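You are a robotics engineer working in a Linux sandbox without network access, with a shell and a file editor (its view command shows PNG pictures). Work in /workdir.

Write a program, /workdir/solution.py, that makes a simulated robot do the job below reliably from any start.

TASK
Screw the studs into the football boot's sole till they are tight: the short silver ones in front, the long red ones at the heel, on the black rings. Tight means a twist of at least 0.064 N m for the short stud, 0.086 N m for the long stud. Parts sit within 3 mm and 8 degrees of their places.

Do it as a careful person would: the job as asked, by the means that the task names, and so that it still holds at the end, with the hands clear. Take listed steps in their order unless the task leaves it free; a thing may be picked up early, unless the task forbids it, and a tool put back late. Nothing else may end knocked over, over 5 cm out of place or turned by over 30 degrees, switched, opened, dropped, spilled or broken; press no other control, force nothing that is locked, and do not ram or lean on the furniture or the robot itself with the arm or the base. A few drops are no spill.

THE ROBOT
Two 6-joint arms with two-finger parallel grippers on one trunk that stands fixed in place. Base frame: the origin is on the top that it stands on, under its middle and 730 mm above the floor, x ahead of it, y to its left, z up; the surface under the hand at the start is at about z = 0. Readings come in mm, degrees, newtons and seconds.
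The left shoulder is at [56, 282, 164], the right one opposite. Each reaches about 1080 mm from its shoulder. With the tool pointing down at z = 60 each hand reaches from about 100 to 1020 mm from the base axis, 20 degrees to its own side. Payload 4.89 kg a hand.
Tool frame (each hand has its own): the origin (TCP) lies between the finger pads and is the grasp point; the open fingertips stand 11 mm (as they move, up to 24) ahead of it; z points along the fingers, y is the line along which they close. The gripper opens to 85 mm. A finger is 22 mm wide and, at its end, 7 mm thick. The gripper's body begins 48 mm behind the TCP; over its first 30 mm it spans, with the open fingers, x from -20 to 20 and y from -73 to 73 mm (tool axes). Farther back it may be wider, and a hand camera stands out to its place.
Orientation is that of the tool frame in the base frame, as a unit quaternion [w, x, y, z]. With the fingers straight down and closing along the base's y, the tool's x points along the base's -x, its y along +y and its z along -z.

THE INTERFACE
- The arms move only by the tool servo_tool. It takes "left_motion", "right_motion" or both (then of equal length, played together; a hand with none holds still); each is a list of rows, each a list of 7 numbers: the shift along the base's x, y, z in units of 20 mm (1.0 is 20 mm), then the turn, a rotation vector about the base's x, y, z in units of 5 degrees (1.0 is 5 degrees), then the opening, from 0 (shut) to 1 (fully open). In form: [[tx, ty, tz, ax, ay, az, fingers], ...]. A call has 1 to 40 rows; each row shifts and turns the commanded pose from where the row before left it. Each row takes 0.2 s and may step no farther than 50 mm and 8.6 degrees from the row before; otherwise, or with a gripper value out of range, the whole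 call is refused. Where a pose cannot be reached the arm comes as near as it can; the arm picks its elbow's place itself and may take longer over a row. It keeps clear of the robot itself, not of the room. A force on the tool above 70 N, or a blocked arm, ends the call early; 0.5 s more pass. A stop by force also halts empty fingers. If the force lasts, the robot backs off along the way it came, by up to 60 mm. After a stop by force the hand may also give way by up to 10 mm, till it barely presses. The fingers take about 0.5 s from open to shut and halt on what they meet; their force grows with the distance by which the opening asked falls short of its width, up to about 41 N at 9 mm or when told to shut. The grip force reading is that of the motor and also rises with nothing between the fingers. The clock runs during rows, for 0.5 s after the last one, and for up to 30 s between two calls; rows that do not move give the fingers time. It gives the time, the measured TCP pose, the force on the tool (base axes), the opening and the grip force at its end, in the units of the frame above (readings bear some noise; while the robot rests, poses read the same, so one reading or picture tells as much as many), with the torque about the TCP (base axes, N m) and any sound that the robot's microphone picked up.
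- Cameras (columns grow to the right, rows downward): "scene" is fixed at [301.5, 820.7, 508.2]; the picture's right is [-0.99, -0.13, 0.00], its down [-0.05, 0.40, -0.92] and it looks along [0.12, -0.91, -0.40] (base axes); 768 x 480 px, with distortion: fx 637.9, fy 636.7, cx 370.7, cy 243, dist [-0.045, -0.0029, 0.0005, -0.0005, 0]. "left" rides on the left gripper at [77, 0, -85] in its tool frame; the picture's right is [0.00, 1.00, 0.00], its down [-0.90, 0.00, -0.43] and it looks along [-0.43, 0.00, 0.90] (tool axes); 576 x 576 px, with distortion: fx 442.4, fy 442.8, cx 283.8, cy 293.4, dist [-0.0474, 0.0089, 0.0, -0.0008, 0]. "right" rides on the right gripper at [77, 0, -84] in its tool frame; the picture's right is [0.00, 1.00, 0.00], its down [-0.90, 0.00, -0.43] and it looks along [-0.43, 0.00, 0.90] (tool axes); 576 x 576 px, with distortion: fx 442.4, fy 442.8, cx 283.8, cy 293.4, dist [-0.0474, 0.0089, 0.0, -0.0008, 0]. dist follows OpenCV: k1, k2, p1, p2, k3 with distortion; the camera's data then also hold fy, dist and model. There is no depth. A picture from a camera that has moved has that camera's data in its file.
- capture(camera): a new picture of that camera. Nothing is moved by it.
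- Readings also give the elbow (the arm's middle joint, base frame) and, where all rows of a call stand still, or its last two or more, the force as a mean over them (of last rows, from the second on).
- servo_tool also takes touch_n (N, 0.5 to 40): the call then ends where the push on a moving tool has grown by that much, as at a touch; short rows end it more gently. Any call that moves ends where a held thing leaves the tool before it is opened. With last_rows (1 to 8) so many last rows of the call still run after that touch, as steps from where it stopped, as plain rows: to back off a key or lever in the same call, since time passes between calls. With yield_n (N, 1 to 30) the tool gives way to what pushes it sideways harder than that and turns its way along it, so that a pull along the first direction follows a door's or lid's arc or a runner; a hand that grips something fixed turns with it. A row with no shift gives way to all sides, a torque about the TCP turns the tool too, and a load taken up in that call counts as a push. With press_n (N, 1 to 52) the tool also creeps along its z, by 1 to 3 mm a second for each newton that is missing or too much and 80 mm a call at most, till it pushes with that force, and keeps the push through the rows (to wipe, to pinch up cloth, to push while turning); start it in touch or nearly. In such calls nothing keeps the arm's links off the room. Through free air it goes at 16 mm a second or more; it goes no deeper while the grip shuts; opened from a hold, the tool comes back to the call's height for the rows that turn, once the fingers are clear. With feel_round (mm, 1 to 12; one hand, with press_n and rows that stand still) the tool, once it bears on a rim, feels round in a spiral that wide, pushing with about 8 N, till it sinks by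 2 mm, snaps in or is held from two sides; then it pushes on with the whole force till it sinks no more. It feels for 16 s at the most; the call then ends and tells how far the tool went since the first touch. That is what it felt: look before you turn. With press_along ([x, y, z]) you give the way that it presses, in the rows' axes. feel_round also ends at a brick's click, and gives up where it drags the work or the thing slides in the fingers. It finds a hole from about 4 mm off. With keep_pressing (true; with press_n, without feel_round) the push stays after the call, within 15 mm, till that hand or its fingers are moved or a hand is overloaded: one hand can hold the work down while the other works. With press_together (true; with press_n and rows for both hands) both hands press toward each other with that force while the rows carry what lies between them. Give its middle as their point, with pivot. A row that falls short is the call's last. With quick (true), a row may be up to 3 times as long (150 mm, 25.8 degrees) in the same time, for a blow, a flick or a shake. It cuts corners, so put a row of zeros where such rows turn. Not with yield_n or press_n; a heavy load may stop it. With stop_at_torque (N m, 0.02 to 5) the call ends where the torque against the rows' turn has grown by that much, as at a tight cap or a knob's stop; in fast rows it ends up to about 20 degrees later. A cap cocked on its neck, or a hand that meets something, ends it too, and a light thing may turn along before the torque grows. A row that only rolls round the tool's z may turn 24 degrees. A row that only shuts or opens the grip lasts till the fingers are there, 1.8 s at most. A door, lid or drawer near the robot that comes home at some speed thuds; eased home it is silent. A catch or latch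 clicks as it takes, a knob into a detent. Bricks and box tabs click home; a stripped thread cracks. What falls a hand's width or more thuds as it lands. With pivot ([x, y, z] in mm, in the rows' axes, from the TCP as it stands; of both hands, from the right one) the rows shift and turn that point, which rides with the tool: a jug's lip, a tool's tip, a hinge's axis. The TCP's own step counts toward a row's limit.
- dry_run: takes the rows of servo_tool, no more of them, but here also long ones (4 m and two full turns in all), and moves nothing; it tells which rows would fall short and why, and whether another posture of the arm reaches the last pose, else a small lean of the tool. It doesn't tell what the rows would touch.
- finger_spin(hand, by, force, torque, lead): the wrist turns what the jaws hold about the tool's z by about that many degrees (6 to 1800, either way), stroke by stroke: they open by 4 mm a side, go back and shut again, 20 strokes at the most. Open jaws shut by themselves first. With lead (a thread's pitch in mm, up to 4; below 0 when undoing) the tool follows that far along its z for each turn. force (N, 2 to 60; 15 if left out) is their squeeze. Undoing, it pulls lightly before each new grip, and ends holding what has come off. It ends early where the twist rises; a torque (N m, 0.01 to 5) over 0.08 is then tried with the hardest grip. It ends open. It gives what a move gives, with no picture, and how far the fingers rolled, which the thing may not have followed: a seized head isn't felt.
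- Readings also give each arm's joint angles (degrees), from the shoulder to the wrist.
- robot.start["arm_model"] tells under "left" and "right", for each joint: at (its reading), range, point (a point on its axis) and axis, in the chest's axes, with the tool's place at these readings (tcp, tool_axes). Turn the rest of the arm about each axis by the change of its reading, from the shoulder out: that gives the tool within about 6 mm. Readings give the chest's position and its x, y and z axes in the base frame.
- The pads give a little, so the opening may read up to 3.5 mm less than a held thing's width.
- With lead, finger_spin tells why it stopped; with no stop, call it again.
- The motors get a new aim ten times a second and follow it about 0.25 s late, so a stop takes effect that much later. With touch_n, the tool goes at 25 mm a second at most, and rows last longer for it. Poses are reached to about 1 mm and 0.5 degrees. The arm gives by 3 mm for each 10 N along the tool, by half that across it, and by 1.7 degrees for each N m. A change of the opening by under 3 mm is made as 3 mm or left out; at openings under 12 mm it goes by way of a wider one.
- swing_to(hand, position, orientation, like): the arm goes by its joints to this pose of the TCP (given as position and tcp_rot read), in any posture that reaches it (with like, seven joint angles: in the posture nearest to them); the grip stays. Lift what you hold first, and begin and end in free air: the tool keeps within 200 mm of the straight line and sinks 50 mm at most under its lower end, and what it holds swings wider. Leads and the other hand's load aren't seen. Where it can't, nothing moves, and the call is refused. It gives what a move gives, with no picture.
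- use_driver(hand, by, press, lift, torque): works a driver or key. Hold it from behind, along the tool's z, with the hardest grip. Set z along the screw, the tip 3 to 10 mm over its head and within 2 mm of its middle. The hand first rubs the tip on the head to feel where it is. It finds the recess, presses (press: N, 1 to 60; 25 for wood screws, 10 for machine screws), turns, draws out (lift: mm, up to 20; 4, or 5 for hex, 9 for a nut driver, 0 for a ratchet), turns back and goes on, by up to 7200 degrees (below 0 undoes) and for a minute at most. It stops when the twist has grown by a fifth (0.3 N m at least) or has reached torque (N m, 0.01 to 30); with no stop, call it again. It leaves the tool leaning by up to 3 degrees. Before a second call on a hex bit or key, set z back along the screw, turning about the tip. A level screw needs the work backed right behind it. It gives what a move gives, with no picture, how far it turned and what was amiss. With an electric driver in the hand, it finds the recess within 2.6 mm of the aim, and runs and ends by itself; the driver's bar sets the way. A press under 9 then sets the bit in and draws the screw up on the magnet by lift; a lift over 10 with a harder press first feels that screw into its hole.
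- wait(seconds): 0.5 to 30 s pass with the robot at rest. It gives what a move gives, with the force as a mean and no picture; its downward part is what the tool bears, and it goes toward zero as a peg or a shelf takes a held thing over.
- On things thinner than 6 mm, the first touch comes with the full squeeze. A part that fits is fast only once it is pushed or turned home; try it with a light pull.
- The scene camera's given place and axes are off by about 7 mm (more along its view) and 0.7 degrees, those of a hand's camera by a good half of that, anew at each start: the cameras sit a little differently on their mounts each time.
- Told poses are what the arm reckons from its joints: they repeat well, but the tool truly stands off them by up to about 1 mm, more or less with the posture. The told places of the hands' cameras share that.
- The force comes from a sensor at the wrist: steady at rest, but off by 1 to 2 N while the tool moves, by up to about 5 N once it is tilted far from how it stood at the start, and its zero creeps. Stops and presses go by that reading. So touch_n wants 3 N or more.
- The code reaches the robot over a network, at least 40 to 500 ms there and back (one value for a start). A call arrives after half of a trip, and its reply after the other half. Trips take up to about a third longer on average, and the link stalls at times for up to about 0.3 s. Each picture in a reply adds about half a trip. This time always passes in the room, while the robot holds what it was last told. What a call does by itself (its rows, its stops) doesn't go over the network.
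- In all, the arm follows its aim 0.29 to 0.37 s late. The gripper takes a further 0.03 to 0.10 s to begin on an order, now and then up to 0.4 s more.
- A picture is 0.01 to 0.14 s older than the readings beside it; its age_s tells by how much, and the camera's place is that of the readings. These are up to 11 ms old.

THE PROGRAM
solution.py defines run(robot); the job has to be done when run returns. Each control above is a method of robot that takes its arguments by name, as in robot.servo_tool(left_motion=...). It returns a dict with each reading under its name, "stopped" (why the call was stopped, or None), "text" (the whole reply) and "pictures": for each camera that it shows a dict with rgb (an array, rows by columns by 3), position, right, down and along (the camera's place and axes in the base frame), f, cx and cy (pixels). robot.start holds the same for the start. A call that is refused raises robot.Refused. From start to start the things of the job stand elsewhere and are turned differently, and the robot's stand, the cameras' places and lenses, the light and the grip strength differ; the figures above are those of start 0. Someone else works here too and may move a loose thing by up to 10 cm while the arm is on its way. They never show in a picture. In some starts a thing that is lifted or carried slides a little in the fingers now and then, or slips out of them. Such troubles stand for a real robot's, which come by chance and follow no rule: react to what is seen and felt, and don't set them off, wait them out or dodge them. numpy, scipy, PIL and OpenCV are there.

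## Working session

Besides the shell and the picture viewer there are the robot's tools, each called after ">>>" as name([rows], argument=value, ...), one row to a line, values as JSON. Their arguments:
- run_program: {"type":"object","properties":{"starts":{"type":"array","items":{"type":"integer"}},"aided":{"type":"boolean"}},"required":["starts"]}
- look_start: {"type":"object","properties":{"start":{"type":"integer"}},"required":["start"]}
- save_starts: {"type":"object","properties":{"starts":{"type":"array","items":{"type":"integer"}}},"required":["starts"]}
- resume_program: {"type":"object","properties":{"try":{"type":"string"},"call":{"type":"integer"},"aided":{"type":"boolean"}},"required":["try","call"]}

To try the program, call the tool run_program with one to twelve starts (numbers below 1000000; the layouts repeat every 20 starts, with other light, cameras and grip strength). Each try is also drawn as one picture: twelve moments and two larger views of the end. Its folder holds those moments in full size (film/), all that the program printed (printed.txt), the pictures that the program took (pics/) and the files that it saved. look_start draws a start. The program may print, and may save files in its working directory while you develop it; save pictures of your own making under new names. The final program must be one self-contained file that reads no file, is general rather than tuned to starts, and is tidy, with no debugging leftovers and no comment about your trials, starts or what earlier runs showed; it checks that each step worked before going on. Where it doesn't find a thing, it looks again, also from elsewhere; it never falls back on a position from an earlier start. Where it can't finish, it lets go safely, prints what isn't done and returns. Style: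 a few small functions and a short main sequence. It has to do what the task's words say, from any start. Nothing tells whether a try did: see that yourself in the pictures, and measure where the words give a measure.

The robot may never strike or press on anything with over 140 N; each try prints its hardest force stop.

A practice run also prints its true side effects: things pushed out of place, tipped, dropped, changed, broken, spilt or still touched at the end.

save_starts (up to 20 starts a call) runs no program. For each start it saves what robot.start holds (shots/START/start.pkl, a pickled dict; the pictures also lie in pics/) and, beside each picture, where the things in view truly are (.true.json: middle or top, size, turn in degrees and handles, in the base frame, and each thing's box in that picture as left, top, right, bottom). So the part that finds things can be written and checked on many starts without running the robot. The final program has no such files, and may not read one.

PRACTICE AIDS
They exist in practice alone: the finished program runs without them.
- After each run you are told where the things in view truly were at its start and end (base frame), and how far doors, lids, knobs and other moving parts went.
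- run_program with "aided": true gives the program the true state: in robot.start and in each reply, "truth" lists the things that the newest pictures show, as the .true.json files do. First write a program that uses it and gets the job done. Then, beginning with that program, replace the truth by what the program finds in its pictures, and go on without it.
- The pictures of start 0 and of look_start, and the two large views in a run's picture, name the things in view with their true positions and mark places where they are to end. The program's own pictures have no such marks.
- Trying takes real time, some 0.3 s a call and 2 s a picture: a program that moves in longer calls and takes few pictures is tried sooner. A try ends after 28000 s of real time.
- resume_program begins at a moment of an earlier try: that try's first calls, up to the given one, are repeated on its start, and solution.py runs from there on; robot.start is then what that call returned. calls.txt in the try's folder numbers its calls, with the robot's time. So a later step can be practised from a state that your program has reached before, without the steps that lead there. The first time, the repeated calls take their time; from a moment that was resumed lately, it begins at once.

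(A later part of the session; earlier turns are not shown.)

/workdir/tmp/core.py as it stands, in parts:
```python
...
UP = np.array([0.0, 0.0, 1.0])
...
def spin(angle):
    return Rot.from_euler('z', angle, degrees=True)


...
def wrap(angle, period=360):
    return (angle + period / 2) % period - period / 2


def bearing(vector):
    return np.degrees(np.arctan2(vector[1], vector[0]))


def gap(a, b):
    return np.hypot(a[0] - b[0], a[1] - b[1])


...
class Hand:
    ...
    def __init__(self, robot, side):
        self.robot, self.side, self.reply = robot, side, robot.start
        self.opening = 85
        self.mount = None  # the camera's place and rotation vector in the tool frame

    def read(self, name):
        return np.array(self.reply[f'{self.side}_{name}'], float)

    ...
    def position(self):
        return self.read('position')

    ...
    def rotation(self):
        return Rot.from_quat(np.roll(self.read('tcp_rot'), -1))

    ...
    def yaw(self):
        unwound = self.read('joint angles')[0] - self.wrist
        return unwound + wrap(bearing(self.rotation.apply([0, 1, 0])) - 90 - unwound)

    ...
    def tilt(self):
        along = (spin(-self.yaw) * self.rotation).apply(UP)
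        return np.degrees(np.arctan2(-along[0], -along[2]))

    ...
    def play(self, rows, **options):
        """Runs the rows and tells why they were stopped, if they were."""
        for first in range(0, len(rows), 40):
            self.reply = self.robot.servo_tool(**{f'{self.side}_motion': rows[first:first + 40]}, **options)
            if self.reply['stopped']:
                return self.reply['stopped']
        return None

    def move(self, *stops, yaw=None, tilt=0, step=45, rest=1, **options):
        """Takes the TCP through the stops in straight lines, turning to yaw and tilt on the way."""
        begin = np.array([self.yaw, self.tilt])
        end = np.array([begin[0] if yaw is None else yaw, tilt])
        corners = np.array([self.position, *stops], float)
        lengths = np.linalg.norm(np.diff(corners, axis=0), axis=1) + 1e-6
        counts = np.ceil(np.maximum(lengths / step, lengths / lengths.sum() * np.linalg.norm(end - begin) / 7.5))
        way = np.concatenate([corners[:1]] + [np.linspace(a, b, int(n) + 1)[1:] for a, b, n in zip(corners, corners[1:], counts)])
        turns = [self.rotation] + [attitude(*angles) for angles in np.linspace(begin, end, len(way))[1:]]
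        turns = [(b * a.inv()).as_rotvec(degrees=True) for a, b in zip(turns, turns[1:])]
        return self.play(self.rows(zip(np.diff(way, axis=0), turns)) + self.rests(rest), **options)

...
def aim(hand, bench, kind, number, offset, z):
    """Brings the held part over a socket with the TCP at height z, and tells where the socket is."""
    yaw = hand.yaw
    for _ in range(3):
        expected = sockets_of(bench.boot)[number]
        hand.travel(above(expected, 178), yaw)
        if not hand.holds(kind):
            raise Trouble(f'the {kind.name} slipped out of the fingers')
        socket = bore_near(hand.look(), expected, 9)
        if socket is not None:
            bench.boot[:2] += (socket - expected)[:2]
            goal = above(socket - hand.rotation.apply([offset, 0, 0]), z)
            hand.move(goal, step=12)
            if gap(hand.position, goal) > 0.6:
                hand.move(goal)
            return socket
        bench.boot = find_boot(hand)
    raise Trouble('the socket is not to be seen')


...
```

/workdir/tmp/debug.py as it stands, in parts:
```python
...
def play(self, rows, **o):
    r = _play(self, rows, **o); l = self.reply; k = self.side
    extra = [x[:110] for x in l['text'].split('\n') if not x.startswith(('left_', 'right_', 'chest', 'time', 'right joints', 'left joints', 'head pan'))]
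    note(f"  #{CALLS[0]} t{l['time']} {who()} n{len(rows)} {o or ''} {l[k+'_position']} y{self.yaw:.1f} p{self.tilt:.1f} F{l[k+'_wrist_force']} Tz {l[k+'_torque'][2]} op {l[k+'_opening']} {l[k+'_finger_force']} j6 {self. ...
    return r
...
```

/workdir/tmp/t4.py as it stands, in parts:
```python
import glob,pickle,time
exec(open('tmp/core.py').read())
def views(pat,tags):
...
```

```bash
cd /workdir; for s in 69 71 78 62; do echo == $s; grep -B5 -A1 "TROUBLE" runs/016_start$s/verbose.txt | cut -c1-220; done
```

```text
== 69
  #267 t767.2 snug<screw_in<fit n3  [282.4, 133.6, 146.4] y3.1 p0.6 F[-0.5, -1.4, 7.6] Tz 0.01 op 12.9 24.2 j6 51.7 
  #268 t768.7 snug<screw_in<fit n3  [282.3, 133.6, 146.8] y-1.0 p0.6 F[-0.9, -1.8, 7.1] Tz -0.01 op 11.8 24.1 j6 55.9 
  #269 t770.1 snug<screw_in<fit n3  [282.4, 133.6, 147.0] y-4.7 p0.5 F[-0.7, -2.0, 10.2] Tz 0.01 op 11.8 23.9 j6 59.6 
snug -> False
  #270 t775.4 regrip<screw_in<fit n14  [282.8, 133.9, 145.5] y175.1 p0.7 F[0.0, -1.0, 4.1] Tz -0.01 op 13.7 23.6 j6 -119.7 
TROUBLE fit: the short stud is not between the fingers
  #271 t778.3 grip n3  [282.7, 133.7, 143.8] y175.1 p0.7 F[0.2, -0.7, -0.2] Tz 0.01 op 40.0 0.0 j6 -119.7 
== 71
  #190 t532.9 snug<screw_in<fit n3  [177.1, 210.9, 150.6] y-3.7 p0.2 F[-1.0, -4.3, 11.9] Tz -0.01 op 0.0 26.8 j6 71.0 
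  #191 t534.3 snug<screw_in<fit n3  [177.4, 211.0, 150.7] y-7.9 p0.4 F[-0.2, -1.6, 2.9] Tz 0.0 op 0.0 29.9 j6 75.1 ['stopped in row 3 (right hand): the held thing left the tool; the commanded pose is now the measured one
  #192 t536.5 snug<screw_in<fit n3  [177.2, 211.0, 150.7] y-11.7 p0.3 F[-1.3, -1.0, 3.6] Tz 0.01 op 0.0 29.9 j6 79.0 
snug -> False
  #193 t540.9 regrip<screw_in<fit n14  [177.5, 211.0, 150.7] y167.9 p0.4 F[-1.0, -1.5, 3.2] Tz 0.03 op 0.0 29.1 j6 -100.5 
TROUBLE fit: the short stud is not between the fingers
  #194 t542.9 grip n3  [177.9, 211.1, 149.6] y167.9 p0.4 F[-1.5, -1.9, 0.7] Tz 0.02 op 40.0 0.1 j6 -100.5 
== 78
  #246 t646.2 snug<screw_in<fit n3  [316.4, 189.3, 144.6] y174.0 p0.8 F[0.6, -0.2, 6.1] Tz -0.04 op 13.7 27.1 j6 -118.3 
  #247 t647.5 snug<screw_in<fit n3  [316.5, 189.2, 145.9] y170.1 p0.9 F[0.0, -0.9, 7.8] Tz -0.01 op 12.9 27.0 j6 -114.3 
  #248 t648.8 snug<screw_in<fit n3  [316.6, 189.3, 146.5] y166.4 p0.9 F[-0.3, -1.9, 9.1] Tz 0.02 op 12.2 26.6 j6 -110.7 
snug -> False
  #249 t652.1 regrip<screw_in<fit n7  [316.6, 189.2, 150.0] y166.3 p0.9 F[-0.1, 0.2, 7.7] Tz -0.03 op 0.0 16.7 j6 -110.6 
TROUBLE fit: the short stud is not between the fingers
  #250 t654.1 grip n3  [316.6, 189.1, 150.0] y166.3 p0.8 F[0.9, 0.5, -0.3] Tz 0.02 op 39.9 0.1 j6 -110.6 
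== 62
  #266 t809.6 regrip<screw_in<fit n19  [410.5, 267.1, 141.0] y187.9 p-0.0 F[-0.8, -1.7, 0.7] Tz 0.01 op 16.1 31.3 j6 -134.9 
  #267 t816.5 screw_in<fit n25 {'stop_at_torque': 0.06} [410.7, 266.9, 140.4] y-112.2 p-0.0 F[-0.7, -3.0, -0.1] Tz 0.01 op 16.1 30.9 j6 165.2 
  #268 t822.2 regrip<screw_in<fit n19  [410.7, 267.1, 141.1] y187.9 p0.2 F[-0.1, -0.8, 0.5] Tz -0.01 op 16.1 30.8 j6 -134.9 
  #269 t830.6 screw_in<fit n25 {'stop_at_torque': 0.06} [410.8, 267.0, 140.5] y-111.9 p-0.0 F[0.0, -0.3, -2.4] Tz 0.01 op 16.1 31.0 j6 164.8 
  #270 t836.2 regrip<screw_in<fit n19  [410.6, 266.8, 147.3] y188.3 p0.3 F[-1.4, -2.7, 8.7] Tz -0.03 op 11.5 30.3 j6 -135.3 
TROUBLE fit: the short stud is not between the fingers
  #271 t840.2 grip n3  [410.7, 267.0, 148.6] y188.3 p0.1 F[-0.5, 0.0, 0.3] Tz 0.0 op 40.0 0.0 j6 -135.3 
```

```bash
cd /workdir; sed -n 88,182p runs/016_start61/verbose.txt | cut -c1-200
```

```text
  #65 t109.5 grip<screw_in<fit n3  [227.9, 283.3, 145.2] y-99.1 p0.2 F[0.4, -0.4, 0.2] Tz 0.02 op 25.9 0.0 j6 165.0 
  #66 t110.4 move<screw_in<fit n1  [228.0, 283.4, 145.4] y-99.1 p-0.1 F[0.5, -0.3, 0.8] Tz 0.02 op 25.9 0.0 j6 165.1 
  #67 t115.4 regrip<screw_in<fit n19  [228.6, 284.0, 145.5] y201.1 p-0.2 F[-0.5, 1.5, 0.5] Tz 0.02 op 15.9 41.3 j6 -135.3 
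  #68 t119.5 screw_in<fit n13 {'stop_at_torque': 0.06} [228.0, 284.0, 144.8] y-99.5 p-0.0 F[-1.1, 3.4, 0.4] Tz 0.03 op 15.9 40.8 j6 165.4 
  #69 t124.7 regrip<screw_in<fit n19  [228.3, 283.9, 145.6] y200.7 p-0.1 F[-0.8, 2.4, 0.7] Tz 0.0 op 15.9 40.6 j6 -134.8 
  #70 t128.4 screw_in<fit n13 {'stop_at_torque': 0.06} [227.7, 284.2, 144.9] y-99.3 p-0.0 F[-1.3, 3.8, 0.4] Tz 0.02 op 15.9 40.5 j6 165.2 
  #71 t133.6 regrip<screw_in<fit n19  [228.0, 284.0, 145.4] y200.9 p-0.2 F[1.4, -0.4, -0.1] Tz 0.01 op 15.9 40.6 j6 -135.0 
  #72 t136.9 screw_in<fit n13 {'stop_at_torque': 0.06} [227.7, 284.1, 144.7] y-99.2 p-0.2 F[-0.7, -0.2, 0.2] Tz 0.01 op 15.9 40.7 j6 165.1 
  #73 t142.1 regrip<screw_in<fit n19  [227.9, 283.9, 145.2] y201.0 p-0.1 F[0.0, 0.4, 0.2] Tz 0.0 op 15.9 40.9 j6 -135.1 
  #74 t148.2 screw_in<fit n13 {'stop_at_torque': 0.06} [227.7, 284.1, 144.5] y-99.1 p-0.1 F[-0.6, 0.9, -2.3] Tz 0.0 op 15.9 41.1 j6 165.1 
  #75 t154.1 regrip<screw_in<fit n19  [227.9, 283.7, 146.5] y200.9 p-0.3 F[0.1, -0.5, 2.7] Tz 0.02 op 15.9 40.3 j6 -135.0 
  #76 t160.0 screw_in<fit n26 {'stop_at_torque': 0.06} [227.7, 283.7, 145.8] y-99.1 p0.1 F[-0.2, 0.1, 3.5] Tz 0.02 op 15.9 41.0 j6 165.0 
  #77 t165.2 regrip<screw_in<fit n19  [228.5, 283.7, 145.0] y200.8 p-0.2 F[-0.9, 0.2, 0.8] Tz 0.03 op 15.9 40.5 j6 -134.9 
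  #78 t171.1 screw_in<fit n25 {'stop_at_torque': 0.06} [227.9, 284.4, 144.5] y-99.3 p0.1 F[-1.1, 4.5, 0.6] Tz 0.03 op 15.9 40.7 j6 165.2 
  #79 t176.3 regrip<screw_in<fit n19  [228.2, 283.8, 145.3] y201.2 p-0.1 F[0.6, 0.5, 0.0] Tz 0.02 op 15.9 40.8 j6 -135.3 
  #80 t180.5 screw_in<fit n26 {'stop_at_torque': 0.06} [227.4, 283.3, 144.8] y13.2 p0.1 F[0.1, 0.9, 0.0] Tz -0.1 op 15.9 40.7 j6 52.6 ['stopped in row 18 (right hand): the torque grew by the amount as
  #81 t181.7 snug<screw_in<fit n3  [227.4, 283.3, 144.8] y9.4 p0.1 F[0.7, 0.6, 0.8] Tz 0.07 op 15.9 41.0 j6 56.4 
  #82 t183.0 snug<screw_in<fit n3  [227.4, 283.3, 144.8] y5.7 p0.1 F[0.3, 0.3, 0.6] Tz 0.13 op 15.9 40.9 j6 60.1 
  #83 t184.3 snug<screw_in<fit n3  [227.4, 283.3, 144.8] y1.7 p0.1 F[-0.1, 0.3, 0.7] Tz 0.19 op 15.9 40.2 j6 64.2 
snug -> True
  #84 t185.7 grip<screw_in<fit n3  [227.4, 283.3, 144.7] y1.3 p0.1 F[-0.2, 0.7, -0.3] Tz 0.01 op 25.9 0.1 j6 64.5 
  #85 t186.8 move<screw_in<fit n2  [227.4, 283.2, 180.8] y1.3 p-0.1 F[0.2, 1.0, 0.7] Tz -0.01 op 25.9 0.2 j6 64.7 
fit -> None
  #86 t190.1 move<travel<look_down n13  [345.6, -46.0, 164.4] y75.2 p0.3 F[0.0, 0.3, 0.7] Tz 0.01 op 30.0 0.1 j6 -39.0 
  #87 LOOK 20 look_down<take_from_block<fit 
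part_near -> Part(kind=Kind(name='long stud', width=16, grip_z=41.8, seat_z=116.0, twist=0.086), middle=array([ 324.52, -119.92, 25. ]), corner=np.float64(3.2704860046808744))
  #88 t192.1 move<take_from_block<fit n6  [324.1, -120.3, 71.8] y63.3 p-0.1 F[0.6, 0.7, 0.1] Tz 0.01 op 30.0 0.1 j6 -34.2 
  #89 LOOK 21 take_from_block<fit 
part_near -> Part(kind=Kind(name='long stud', width=16, grip_z=41.8, seat_z=116.0, twist=0.086), middle=array([ 324.82, -120.66, 25. ]), corner=np.float64(6.107754818851827))
  #90 t193.1 move<take_from_block<fit n1  [324.8, -118.9, 62.2] y63.3 p-0.1 F[-0.1, 1.0, 0.1] Tz 0.02 op 30.0 0.1 j6 -34.1 
  #91 t194.9 move<take_from_block<fit n6 {'touch_n': 5} [324.1, -120.0, 42.0] y63.3 p0.2 F[-0.3, -0.2, -0.3] Tz 0.02 op 30.0 0.0 j6 -34.2 
  #92 t196.4 grip<take_from_block<fit n3  [324.1, -120.0, 42.1] y63.3 p0.2 F[-0.4, -0.1, 0.3] Tz 0.02 op 15.9 41.4 j6 -34.2 
  #93 t197.7 move<take_from_block<fit n3  [324.1, -120.0, 53.7] y63.3 p0.2 F[0.0, 0.8, 0.3] Tz 0.0 op 15.9 41.0 j6 -34.2 
take_from_block -> -0.2596942341561586
  #94 t201.5 move<travel<aim n16  [202.4, 245.9, 177.6] y63.3 p-0.1 F[0.0, -0.9, 0.8] Tz 0.01 op 15.9 40.9 j6 3.3 
  #95 LOOK 22 aim<start_thread<screw_in ['long stud [ 0.11  0.37 19.6 ] tilt 0']
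  #96 t202.9 move<aim<start_thread n3  [203.5, 246.0, 157.0] y63.3 p-0.1 F[-0.2, 0.0, 0.2] Tz 0.01 op 15.9 40.5 j6 3.2 
  #97 t204.0 move<aim<start_thread n2  [202.3, 245.5, 156.1] y63.3 p-0.1 F[-0.3, 1.0, 0.9] Tz 0.0 op 15.9 40.9 j6 3.3 
aim -> [202.97 245.64 114.6 ]
  #98 t206.1 start_thread<screw_in<fit n7 {'press_n': 5} [202.5, 244.5, 146.7] y63.3 p-0.1 F[-0.8, -0.6, -0.7] Tz 0.0 op 15.9 40.6 j6 3.2 
  #99 t209.6 start_thread<screw_in<fit n12 {'press_n': 4} [203.0, 246.1, 146.3] y-98.8 p0.1 F[1.7, 3.4, 3.8] Tz 0.01 op 15.9 40.9 j6 165.3 
  #100 t211.1 caught<start_thread<screw_in n4  [203.0, 246.0, 146.4] y-98.8 p-0.0 F[2.5, 6.4, -4.2] Tz 0.0 op 15.9 40.6 j6 165.3 
caught -> True
start_thread -> [202.97 245.64 114.6 ]
  #101 t213.0 grip<screw_in<fit n3  [203.0, 246.1, 146.3] y-98.8 p-0.1 F[0.6, 0.6, 1.1] Tz 0.02 op 25.9 0.0 j6 165.3 
  #102 t213.8 move<screw_in<fit n1  [202.1, 244.9, 144.3] y-98.8 p-0.1 F[0.2, 0.8, 0.5] Tz 0.01 op 25.9 0.0 j6 165.3 
  #103 t218.8 regrip<screw_in<fit n19  [202.2, 244.6, 145.1] y201.4 p-0.3 F[-2.3, 2.7, 0.5] Tz 0.01 op 15.9 40.6 j6 -134.9 
  #104 t222.9 screw_in<fit n13 {'stop_at_torque': 0.06} [202.7, 244.4, 144.2] y-98.5 p-0.2 F[0.2, 0.3, -0.2] Tz 0.02 op 15.9 40.0 j6 165.0 
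  #105 t228.1 regrip<screw_in<fit n19  [202.4, 244.9, 145.0] y201.7 p-0.3 F[-0.1, 2.2, 1.3] Tz 0.02 op 15.9 41.0 j6 -135.2 
  #106 t231.4 screw_in<fit n13 {'stop_at_torque': 0.06} [202.8, 244.7, 144.3] y-98.6 p-0.2 F[-0.2, 0.7, 0.8] Tz 0.02 op 15.9 40.9 j6 165.1 
  #107 t236.6 regrip<screw_in<fit n19  [202.7, 245.0, 144.6] y201.7 p-0.1 F[0.1, 1.9, -0.1] Tz 0.02 op 15.9 40.7 j6 -135.1 
  #108 t241.5 screw_in<fit n13 {'stop_at_torque': 0.06} [202.8, 244.9, 144.0] y-98.6 p0.1 F[-0.2, 0.2, 0.1] Tz -0.01 op 15.9 40.9 j6 165.1 
  #109 t247.5 regrip<screw_in<fit n19  [202.6, 244.9, 145.6] y201.6 p-0.1 F[-0.9, 2.8, 1.9] Tz 0.02 op 15.9 41.0 j6 -135.0 
  #110 t250.9 screw_in<fit n13 {'stop_at_torque': 0.06} [202.7, 244.7, 145.2] y-98.7 p0.1 F[0.2, -0.7, 3.0] Tz 0.02 op 15.9 40.6 j6 165.2 
  #111 t256.1 regrip<screw_in<fit n19  [202.5, 245.1, 144.1] y201.6 p-0.2 F[-0.8, 0.4, 0.2] Tz 0.01 op 15.9 40.9 j6 -135.0 
  #112 t264.0 screw_in<fit n26 {'stop_at_torque': 0.06} [202.8, 244.8, 143.4] y-98.4 p-0.0 F[1.0, 1.0, -3.0] Tz 0.0 op 15.9 41.2 j6 165.0 
  #113 t270.1 regrip<screw_in<fit n19  [202.5, 245.0, 145.5] y201.4 p-0.2 F[-0.6, 4.1, 1.9] Tz 0.02 op 15.9 40.6 j6 -134.9 
  #114 t275.7 screw_in<fit n25 {'stop_at_torque': 0.06} [202.5, 244.8, 144.8] y-98.5 p-0.1 F[-0.1, 0.4, 0.5] Tz -0.01 op 15.9 41.4 j6 165.1 
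  #115 t280.9 regrip<screw_in<fit n19  [202.6, 244.8, 144.0] y201.6 p-0.2 F[0.7, 0.2, 0.4] Tz 0.03 op 15.9 40.2 j6 -135.1 
  #116 t285.1 screw_in<fit n26 {'stop_at_torque': 0.06} [202.9, 244.7, 143.7] y13.0 p-0.1 F[-1.2, 0.5, 0.8] Tz -0.08 op 15.9 41.0 j6 53.5 ['stopped in row 18 (right hand): the torque grew by the amoun
  #117 t286.3 snug<screw_in<fit n3  [202.9, 244.7, 143.7] y9.8 p-0.1 F[-0.2, -0.1, 1.2] Tz 0.08 op 15.9 40.7 j6 56.8 
  #118 t287.6 snug<screw_in<fit n3  [202.9, 244.7, 143.7] y5.6 p-0.1 F[0.2, 0.8, 0.2] Tz 0.17 op 15.9 41.2 j6 60.9 
snug -> True
  #119 t289.1 grip<screw_in<fit n3  [202.9, 244.7, 143.6] y5.6 p-0.1 F[0.2, 0.8, 0.0] Tz 0.01 op 25.9 0.1 j6 60.9 
  #120 t290.1 move<screw_in<fit n2  [202.8, 244.5, 180.6] y5.6 p-0.1 F[-0.5, 0.7, -0.2] Tz 0.0 op 25.9 0.0 j6 60.9 
fit -> None
  #121 t293.2 move<travel<look_down n12  [339.2, 41.9, 164.9] y74.8 p-0.0 F[0.5, 0.0, 0.1] Tz 0.02 op 30.0 0.1 j6 -30.3 
  #122 LOOK 23 look_down<take_from_block<fit 
part_near -> Part(kind=Kind(name='short stud', width=16, grip_z=41.8, seat_z=112.0, twist=0.064), middle=array([318.22, -31.8 , 25. ]), corner=np.float64(3.435986086052131))
  #123 t295.2 move<take_from_block<fit n6  [318.7, -31.6, 71.2] y63.6 p0.0 F[-0.5, 0.8, 0.7] Tz 0.02 op 30.0 0.1 j6 -23.8 
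  #124 LOOK 24 take_from_block<fit 
part_near -> Part(kind=Kind(name='short stud', width=16, grip_z=41.8, seat_z=112.0, twist=0.064), middle=array([318.82, -32.94, 25. ]), corner=np.float64(23.220759120308447))
  #125 t296.2 move<take_from_block<fit n1  [317.5, -31.6, 62.2] y63.6 p0.0 F[0.6, 0.7, 0.3] Tz 0.02 op 30.0 0.0 j6 -23.7 
  #126 t298.1 move<take_from_block<fit n6 {'touch_n': 5} [318.5, -31.2, 40.9] y63.6 p0.4 F[1.4, 0.0, 0.5] Tz 0.02 op 30.0 0.2 j6 -23.9 
  #127 t299.6 grip<take_from_block<fit n3  [318.5, -31.2, 42.0] y63.6 p0.0 F[0.5, 0.0, 0.4] Tz 0.02 op 15.9 40.9 j6 -24.1 
  #128 t300.8 move<take_from_block<fit n3  [318.7, -31.8, 53.9] y63.6 p0.4 F[0.1, 0.7, 0.1] Tz 0.01 op 15.9 40.5 j6 -24.0 
take_from_block -> 0.6613861420610667
  #129 t304.1 move<travel<aim n13  [327.9, 224.1, 177.7] y63.6 p0.0 F[0.1, 0.9, 0.3] Tz 0.03 op 15.9 40.9 j6 -7.2 
  #130 LOOK 25 aim<start_thread<screw_in ['short stud [ 1.38  0.41 21.7 ] tilt 1']
  #131 t305.8 move<aim<start_thread n4  [327.5, 225.1, 151.8] y63.6 p-0.5 F[-0.1, 0.4, -0.2] Tz 0.02 op 15.9 41.0 j6 -7.3 
  #132 t306.9 move<aim<start_thread n2  [328.6, 225.5, 152.9] y63.6 p0.4 F[0.2, 0.5, 0.4] Tz 0.02 op 15.9 40.9 j6 -7.3 
aim -> [327.92 224.86 112. ]
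  #133 t309.1 start_thread<screw_in<fit n7 {'press_n': 5} [328.4, 225.8, 142.6] y63.6 p0.4 F[-1.2, -1.5, 6.4] Tz 0.03 op 15.9 40.4 j6 -7.3 
  #134 t312.4 start_thread<screw_in<fit n13 {'press_n': 4} [328.0, 223.9, 142.0] y-108.7 p0.1 F[-1.8, -4.7, 4.8] Tz 0.01 op 15.9 40.9 j6 165.0 
  #135 t313.8 caught<start_thread<screw_in n4  [328.0, 224.0, 142.1] y-108.7 p-0.0 F[-0.8, -2.5, -4.6] Tz 0.0 op 15.9 40.5 j6 165.0 
caught -> True
start_thread -> [327.92 224.86 112. ]
  #136 t315.7 grip<screw_in<fit n3  [327.9, 223.9, 142.0] y-108.7 p0.1 F[0.4, 0.1, 0.2] Tz 0.02 op 25.9 0.1 j6 165.0 
  #137 t316.6 move<screw_in<fit n1  [328.4, 227.0, 142.7] y-108.7 p0.1 F[0.3, -0.1, 0.4] Tz 0.02 op 25.9 0.1 j6 165.0 
  #138 t321.6 regrip<screw_in<fit n19  [329.2, 225.5, 142.5] y191.5 p-0.0 F[0.3, -3.5, 1.1] Tz 0.01 op 15.9 40.6 j6 -135.1 
  #139 t326.2 screw_in<fit n13 {'stop_at_torque': 0.06} [328.3, 226.0, 141.6] y-109.0 p-0.0 F[0.0, 1.9, 0.5] Tz 0.04 op 15.9 40.8 j6 165.4 
  #140 t331.7 regrip<screw_in<fit n19  [329.2, 225.4, 142.3] y191.4 p0.1 F[0.5, -3.0, 1.6] Tz 0.02 op 15.9 41.1 j6 -135.0 
  #141 t336.1 screw_in<fit n13 {'stop_at_torque': 0.06} [328.4, 226.1, 141.6] y-108.8 p-0.0 F[0.1, 0.3, -2.2] Tz 0.0 op 15.9 40.5 j6 165.2 
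  #142 t341.4 regrip<screw_in<fit n19  [329.2, 225.3, 143.5] y191.5 p-0.0 F[0.8, -3.6, 0.7] Tz 0.03 op 15.9 40.4 j6 -135.1 
  #143 t345.9 screw_in<fit n13 {'stop_at_torque': 0.06} [328.6, 225.9, 143.0] y-108.8 p-0.0 F[0.6, -4.5, 3.6] Tz 0.02 op 15.9 40.7 j6 165.2 
```

```bash
cd /workdir; sed -n 1,12p runs/016_start61/calls.txt | cut -c1-400; sed -n 130,140p runs/016_start61/calls.txt | cut -c1-400; grep -h "stopped in" runs/016_start*/verbose.txt | sed 's/.*\[.stopped in row [0-9]*//' | sort | uniq -c
```

```text
1 5.5 s servo_tool
2 7.7 s servo_tool
3 10.4 s servo_tool
4 10.5 s capture
5 13.4 s servo_tool
6 13.5 s capture
7 18.9 s servo_tool
8 18.9 s capture
9 22.9 s servo_tool
10 23.0 s capture
11 27.2 s servo_tool
12 27.3 s capture
130 304.2 s capture
131 305.8 s servo_tool
132 306.9 s servo_tool
133 309.1 s servo_tool
134 312.4 s servo_tool
135 313.8 s servo_tool
136 315.7 s servo_tool
137 316.6 s servo_tool
138 321.6 s servo_tool
139 326.2 s servo_tool
140 331.7 s servo_tool
      3  (right hand): the held thing left the tool; the commanded pose is now the measured one']
     48  (right hand): the torque grew by the amount asked; the commanded pose is now the measured on']
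      9  (right hand): the torque grew by the amount asked; the commanded pose is now the measured one']
```

```bash
cd /workdir; for s in 61 69 71 78 75 62 63 64; do echo == $s; grep -h "LOOK.*aim" runs/016_start$s/verbose.txt | sed 's/.*\[\(.\)\(s\|l\)/\2/' | cut -c1-60 | tr '\n' ';'; echo; grep -h "^ring_near\|^caught\|^snug" runs/016_start$s/verbose.txt | sed 's/ring_near -> (array(\[.*\]), np.float32(/ring /; s/ -> /:/' | tr '\n' ' '; echo; done
```

```text
== 61
spacer ring [ 1.12  0.32 16.1 ] tilt 0'];spacer ring [ 0.75  0.03 15.1 ] tilt 0'];long stud [ 0.16  0.58 19.  ] tilt 1'];long stud [ 0.11  0.37 19.6 ] tilt 0'];short stud [ 1.38  0.41 21.7 ] tilt 1'];short stud [ 0.29  0.21 21.1 ] tilt 0'];short stud [ 0.39  0.23 21.5 ] tilt 0'];short stud [ 1.84  0.16 21.6 ] tilt 0'];
ring 0.7836548)) ring 0.79424584)) caught:True snug:True caught:True snug:True caught:True snug:False caught:True snug:True caught:True snug:True caught:True snug:True 
== 69
spacer ring [ 0.61  0.23 15.7 ] tilt 1'];spacer ring [-0.26  0.17 16.  ] tilt 0'];long stud [ 0.16 -0.07 18.8 ] tilt 0'];long stud [ 0.53  0.35 20.2 ] tilt 0'];short stud [-0.83  0.7  21.7 ] tilt 1'];short stud [ 0.23  0.69 22.3 ] tilt 1'];short stud [ 0.67  0.29 21.  ] tilt 0'];short stud [ 1.44  0.27 22.1 ] tilt 0'];
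ring 0.7643608)) ring 0.7777965)) caught:True snug:True caught:True snug:True caught:True snug:True caught:True snug:True caught:True snug:True caught:True snug:False 
== 71
spacer ring [ 0.66  1.56 17.31] tilt 1'];spacer ring [ 0.59  1.   14.41] tilt 1'];long stud [ 0.94  0.85 20.3 ] tilt 1'];long stud [ 0.44  1.34 19.6 ] tilt 0'];short stud [ 0.47  0.74 22.8 ] tilt 0'];short stud [ 0.98  0.52 21.7 ] tilt 0'];short stud [ 0.08  0.76 21.01] tilt 1'];short stud [ 1.84  0.48 24.9 ] tilt 0'];
ring 0.7296182)) ring 0.73508865)) caught:True snug:True caught:True snug:True caught:True snug:True caught:True snug:False caught:True snug:True caught:True snug:False snug:False snug:True 
== 78
spacer ring [-0.26  0.25 16.5 ] tilt 0'];spacer ring [ 0.27 -0.34 17.4 ] tilt 0'];long stud [ 0.77  0.14 20.7 ] tilt 0'];long stud [ 0.62 -0.12 19.2 ] tilt 0'];short stud [-0.09  0.05 22.3 ] tilt 0'];short stud [ 0.76 -0.34 22.8 ] tilt 1'];short stud [ 0.17  0.39 22.4 ] tilt 0'];short stud [ 0.28  0.3  21.9 ] tilt 0'];
ring 0.76646495)) ring 0.78041667)) caught:True snug:True caught:True snug:True caught:True snug:True caught:True snug:False snug:True caught:True snug:False snug:False caught:True snug:True 
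== 75
spacer ring [-0.39  0.22 16.6 ] tilt 0'];spacer ring [-0.22  0.29 17.1 ] tilt 1'];long stud [ 0.67 -0.2  19.6 ] tilt 0'];long stud [-0.13 -0.14 19.9 ] tilt 0'];short stud [ 0.46  0.03 21.2 ] tilt 0'];short stud [-0.47  0.38 21.6 ] tilt 0'];short stud [-0.27 -0.72 21.9 ] tilt 1'];short stud [ 0.87 -0.02 21.1 ] tilt 0'];
ring 0.78682494)) ring 0.7885467)) caught:True snug:True caught:True snug:True caught:True snug:False snug:True caught:True snug:True caught:True snug:True caught:True snug:True 
== 62
spacer ring [ 0.13 -0.1  16.7 ] tilt 0'];spacer ring [-0.35  0.29 16.3 ] tilt 0'];long stud [-0.11  1.08 19.19] tilt 1'];long stud [-0.36  0.73 19.8 ] tilt 0'];short stud [-0.6   0.72 21.6 ] tilt 0'];short stud [-0.15 -0.26 21.7 ] tilt 0'];short stud [ 0.63  0.59 23.3 ] tilt 0'];short stud [ 0.28  0.3  21.3 ] tilt 0'];
ring 0.78108966)) ring 0.7859718)) caught:True snug:True caught:True snug:True caught:True snug:False snug:True caught:True snug:True caught:True snug:True caught:True 
== 63
spacer ring [-1.06 -0.02 16.19] tilt 1'];spacer ring [-0.11 -0.66 15.7 ] tilt 0'];long stud [ 0.38 -0.56 20.7 ] tilt 0'];long stud [-0.82 -0.2  19.6 ] tilt 1'];short stud [ 0.01 -0.42 21.6 ] tilt 0'];short stud [-0.35 -0.18 21.9 ] tilt 0'];short stud [-0.5   0.25 21.5 ] tilt 0'];short stud [-0.71 -0.3  21.4 ] tilt 1'];
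ring 0.7479507)) ring 0.75441784)) caught:True snug:True caught:True snug:False snug:True caught:True snug:True caught:True snug:True caught:True snug:True caught:True snug:True 
== 64
spacer ring [ 0.45 -0.72 15.6 ] tilt 0'];spacer ring [ 0.68  0.02 15.8 ] tilt 0'];long stud [ 0.65  0.09 19.6 ] tilt 0'];long stud [-0.57 -0.78 19.2 ] tilt 0'];short stud [-0.09 -0.75 21.9 ] tilt 1'];short stud [ 0.41 -0.32 21.5 ] tilt 0'];short stud [ 0.18 -0.26 22.3 ] tilt 0'];short stud [ 0.86 -0.08 21.7 ] tilt 0'];
ring 0.7683849)) ring 0.77535474)) caught:True snug:False snug:False snug:False snug:True caught:True snug:True caught:True snug:True caught:True snug:True caught:True snug:True caught:True snug:True 
```

```bash
cd /workdir; python - <<'EOF'
s = open('tmp/core.py').read()
s = s.replace("""        self.mount = None  # the camera's place and rotation vector in the tool frame
""", """        self.mount = None  # the camera's place and rotation vector in the tool frame
        self.sent, self.sent_rotation = self.position, self.rotation  # the commanded pose
""")
s = s.replace("wrap(bearing(self.rotation.apply([0, 1, 0])) - 90 - unwound)", "wrap(bearing(self.sent_rotation.apply([0, 1, 0])) - 90 - unwound)")
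s = s.replace("along = (spin(-self.yaw) * self.rotation).apply(UP)", "along = (spin(-self.yaw) * self.sent_rotation).apply(UP)")
s = s.replace("""            if self.reply['stopped']:
                return self.reply['stopped']
        return None
""", """            if self.reply['stopped']:
                self.sent, self.sent_rotation = self.position, self.rotation
                return self.reply['stopped']
        for row in np.array(rows):
            self.sent = self.sent + 20 * row[:3]
            self.sent_rotation = Rot.from_rotvec(5 * row[3:6], degrees=True) * self.sent_rotation
        if 'press_n' in options:
            self.sent[2] = self.position[2]
        return None
""")
s = s.replace("corners = np.array([self.position, *stops], float)", "corners = np.array([self.sent, *stops], float)")
s = s.replace("turns = [self.rotation] + [attitude", "turns = [self.sent_rotation] + [attitude")
s = s.replace("""            if gap(hand.position, goal) > 0.6:
                hand.move(goal)
""", "")
open('tmp/core.py','w').write(s)
d = open('tmp/debug.py').read()
d = d.replace("""y{self.yaw:.1f} p{self.tilt:.1f} F""", """e{np.round(self.position - self.sent, 1)} r{np.round((self.rotation * self.sent_rotation.inv()).as_rotvec(degrees=True), 1)} y{self.yaw:.1f} p{self.tilt:.1f} F""")
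open('tmp/debug.py','w').write(d)
EOF
cat tmp/core.py tmp/debug.py > solution.py
```

```text
(no output)
```

>>> run_program(starts=[32,65,66,67], aided=true)

```text
start 32: the program ran to its end; ended at 1270 s after 713 calls; force stops 0; side effects: none; picture: runs/017_start32/film.png
truly, at the start (base frame, mm): boot cradle middle [262.0, 195.0, 58.0], turned 94.0 degrees; spacer ring middle [321.0, -166.0, 26.0], turned -90.0 degrees; spacer ring middle [369.0, -166.0, 26.0], turned -90.0 degrees; short stud middle [321.0, -36.0, 20.0], turned -90.0 degrees; short stud middle [369.0, -36.0, 20.0], turned -90.0 degrees; short stud middle [321.0, -80.0, 20.0], turned -90.0 degrees; short stud middle [369.0, -80.0, 20.0], turned -90.0 degrees; long stud middle [321.0, -124.0, 22.0], turned -90.0 degrees; long stud middle [369.0, -124.0, 22.0], turned -90.0 degrees; boot stud leaflet middle [706.0, 69.0, 133.0], turned -103.0 degrees; pink t-shirt middle [699.0, 464.0, 46.0], its own corners (two of the hem, then the upper outer ends) [[797.0, 421.0, 2.0], [765.0, 440.0, 2.0], [795.0, 503.0, 31.0], [794.0, 490.0, 4.0]], the middle of its top edge [640.0, 485.0, 79.0], 12% lying open; stud block middle [345.0, -100.0, 14.0], turned -90.0 degrees
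truly, at the end (base frame, mm): boot cradle middle [262.0, 194.0, 58.0], turned 94.0 degrees; spacer ring middle [245.0, 99.0, 114.0], turned -103.0 degrees; spacer ring middle [290.0, 102.0, 114.0], turned -90.0 degrees; short stud middle [233.0, 268.0, 116.0], turned -89.0 degrees; short stud middle [231.0, 214.0, 116.0], turned -88.0 degrees; short stud middle [289.0, 218.0, 116.0], turned -90.0 degrees; short stud middle [289.0, 272.0, 116.0], turned -90.0 degrees; long stud middle [245.0, 99.0, 122.0], turned -91.0 degrees; long stud middle [290.0, 102.0, 122.0], turned -85.0 degrees

start 65: the program ran to its end; ended at 1180 s after 552 calls; force stops 0; side effects: none; picture: runs/017_start65/film.png
truly, at the start (base frame, mm): boot cradle middle [238.0, 80.0, 58.0], turned -158.0 degrees; spacer ring middle [271.0, -216.0, 26.0], turned -90.0 degrees; spacer ring middle [319.0, -216.0, 26.0], turned -90.0 degrees; short stud middle [271.0, -86.0, 20.0], turned -90.0 degrees; short stud middle [319.0, -86.0, 20.0], turned -90.0 degrees; short stud middle [271.0, -130.0, 20.0], turned -90.0 degrees; short stud middle [319.0, -130.0, 20.0], turned -90.0 degrees; long stud middle [271.0, -174.0, 22.0], turned -90.0 degrees; long stud middle [319.0, -174.0, 22.0], turned -90.0 degrees; boot stud leaflet middle [629.0, -57.0, 133.0], turned -94.0 degrees; stud block middle [295.0, -150.0, 14.0], turned -90.0 degrees
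truly, at the end (base frame, mm): boot cradle middle [238.0, 77.0, 58.0], turned -160.0 degrees; spacer ring middle [335.0, 88.0, 114.0], turned 68.0 degrees; spacer ring middle [319.0, 130.0, 114.0], turned 117.0 degrees; short stud middle [175.0, 28.0, 116.0], turned -90.0 degrees; short stud middle [208.0, 97.0, 116.0], turned -90.0 degrees; short stud middle [227.0, 42.0, 116.0], turned -90.0 degrees; short stud middle [156.0, 81.0, 116.0], turned -89.0 degrees; long stud middle [334.0, 88.0, 122.0], turned -92.0 degrees; long stud middle [319.0, 130.0, 122.0], turned -91.0 degrees; stud block middle [295.0, -150.0, 14.0], turned -90.0 degrees
#37 fit trouble: the ring is not round its socket
Not done: spacer ring at socket 1: the ring is not round its socket

start 66: the program ran to its end; ended at 884 s after 372 calls; force stops 0; side effects: none; picture: runs/017_start66/film.png
truly, at the start (base frame, mm): boot cradle middle [320.0, 173.0, 58.0], turned -15.0 degrees; spacer ring middle [271.0, -216.0, 26.0], turned -90.0 degrees; spacer ring middle [319.0, -216.0, 26.0], turned -90.0 degrees; short stud middle [271.0, -86.0, 20.0], turned -90.0 degrees; short stud middle [319.0, -86.0, 20.0], turned -90.0 degrees; short stud middle [271.0, -130.0, 20.0], turned -90.0 degrees; short stud middle [319.0, -130.0, 20.0], turned -90.0 degrees; long stud middle [271.0, -174.0, 22.0], turned -90.0 degrees; long stud middle [319.0, -174.0, 22.0], turned -90.0 degrees; boot stud leaflet middle [598.0, -30.0, 133.0], turned -90.0 degrees; pink t-shirt middle [649.0, 414.0, 46.0], its own corners (two of the hem, then the upper outer ends) [[747.0, 371.0, 2.0], [715.0, 390.0, 2.0], [745.0, 453.0, 31.0], [744.0, 440.0, 4.0]], the middle of its top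 edge [590.0, 435.0, 79.0], 12% lying open; stud block middle [295.0, -150.0, 14.0], turned -90.0 degrees
truly, at the end (base frame, mm): boot cradle middle [317.0, 172.0, 58.0], turned -15.0 degrees; spacer ring middle [232.0, 217.0, 114.0], turned -106.0 degrees; spacer ring middle [221.0, 174.0, 114.0], turned 14.0 degrees; short stud middle [383.0, 122.0, 116.0], turned -91.0 degrees; short stud middle [331.0, 138.0, 116.0], turned -92.0 degrees; short stud middle [346.0, 195.0, 116.0], turned -89.0 degrees; short stud middle [397.0, 176.0, 116.0], turned -91.0 degrees; long stud middle [232.0, 217.0, 122.0], turned -94.0 degrees; long stud middle [220.0, 174.0, 122.0], turned -102.0 degrees; boot stud leaflet middle [598.0, -30.0, 133.0], turned -90.0 degrees; stud block middle [293.0, -149.0, 14.0], turned -91.0 degrees
#48 fit trouble: the ring is not round its socket
Not done: spacer ring at socket 2: the ring is not round its socket

start 67: the program ran to its end; ended at 1473 s after 650 calls; force stops 0; side effects: none; picture: runs/017_start67/film.png
truly, at the start (base frame, mm): boot cradle middle [242.0, 233.0, 58.0], turned -149.0 degrees; spacer ring middle [259.0, -162.0, 26.0], turned -91.0 degrees; spacer ring middle [307.0, -163.0, 26.0], turned -91.0 degrees; short stud middle [261.0, -32.0, 20.0], turned -91.0 degrees; short stud middle [309.0, -33.0, 20.0], turned -91.0 degrees; short stud middle [260.0, -76.0, 20.0], turned -91.0 degrees; short stud middle [308.0, -77.0, 20.0], turned -91.0 degrees; long stud middle [260.0, -120.0, 22.0], turned -91.0 degrees; long stud middle [308.0, -121.0, 22.0], turned -91.0 degrees; boot stud leaflet middle [615.0, 63.0, 133.0], turned -83.0 degrees; pink t-shirt middle [649.0,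 464.0, 46.0], its own corners (two of the hem, then the upper outer ends) [[747.0, 421.0, 2.0], [715.0, 440.0, 2.0], [745.0, 503.0, 31.0], [744.0, 490.0, 4.0]], the middle of its top edge [590.0, 485.0, 79.0], 12% lying open; stud block middle [284.0, -96.0, 14.0], turned -91.0 degrees
truly, at the end (base frame, mm): boot cradle middle [242.0, 232.0, 58.0], turned -150.0 degrees; spacer ring middle [335.0, 259.0, 114.0], turned -95.0 degrees; short stud middle [189.0, 173.0, 116.0], turned -87.0 degrees; short stud middle [238.0, 195.0, 116.0], turned -91.0 degrees; short stud middle [209.0, 246.0, 116.0], turned -89.0 degrees; short stud middle [160.0, 221.0, 116.0], turned -87.0 degrees; long stud middle [335.0, 259.0, 122.0], turned -94.0 degrees; stud block middle [284.0, -96.0, 14.0], turned -91.0 degrees
```

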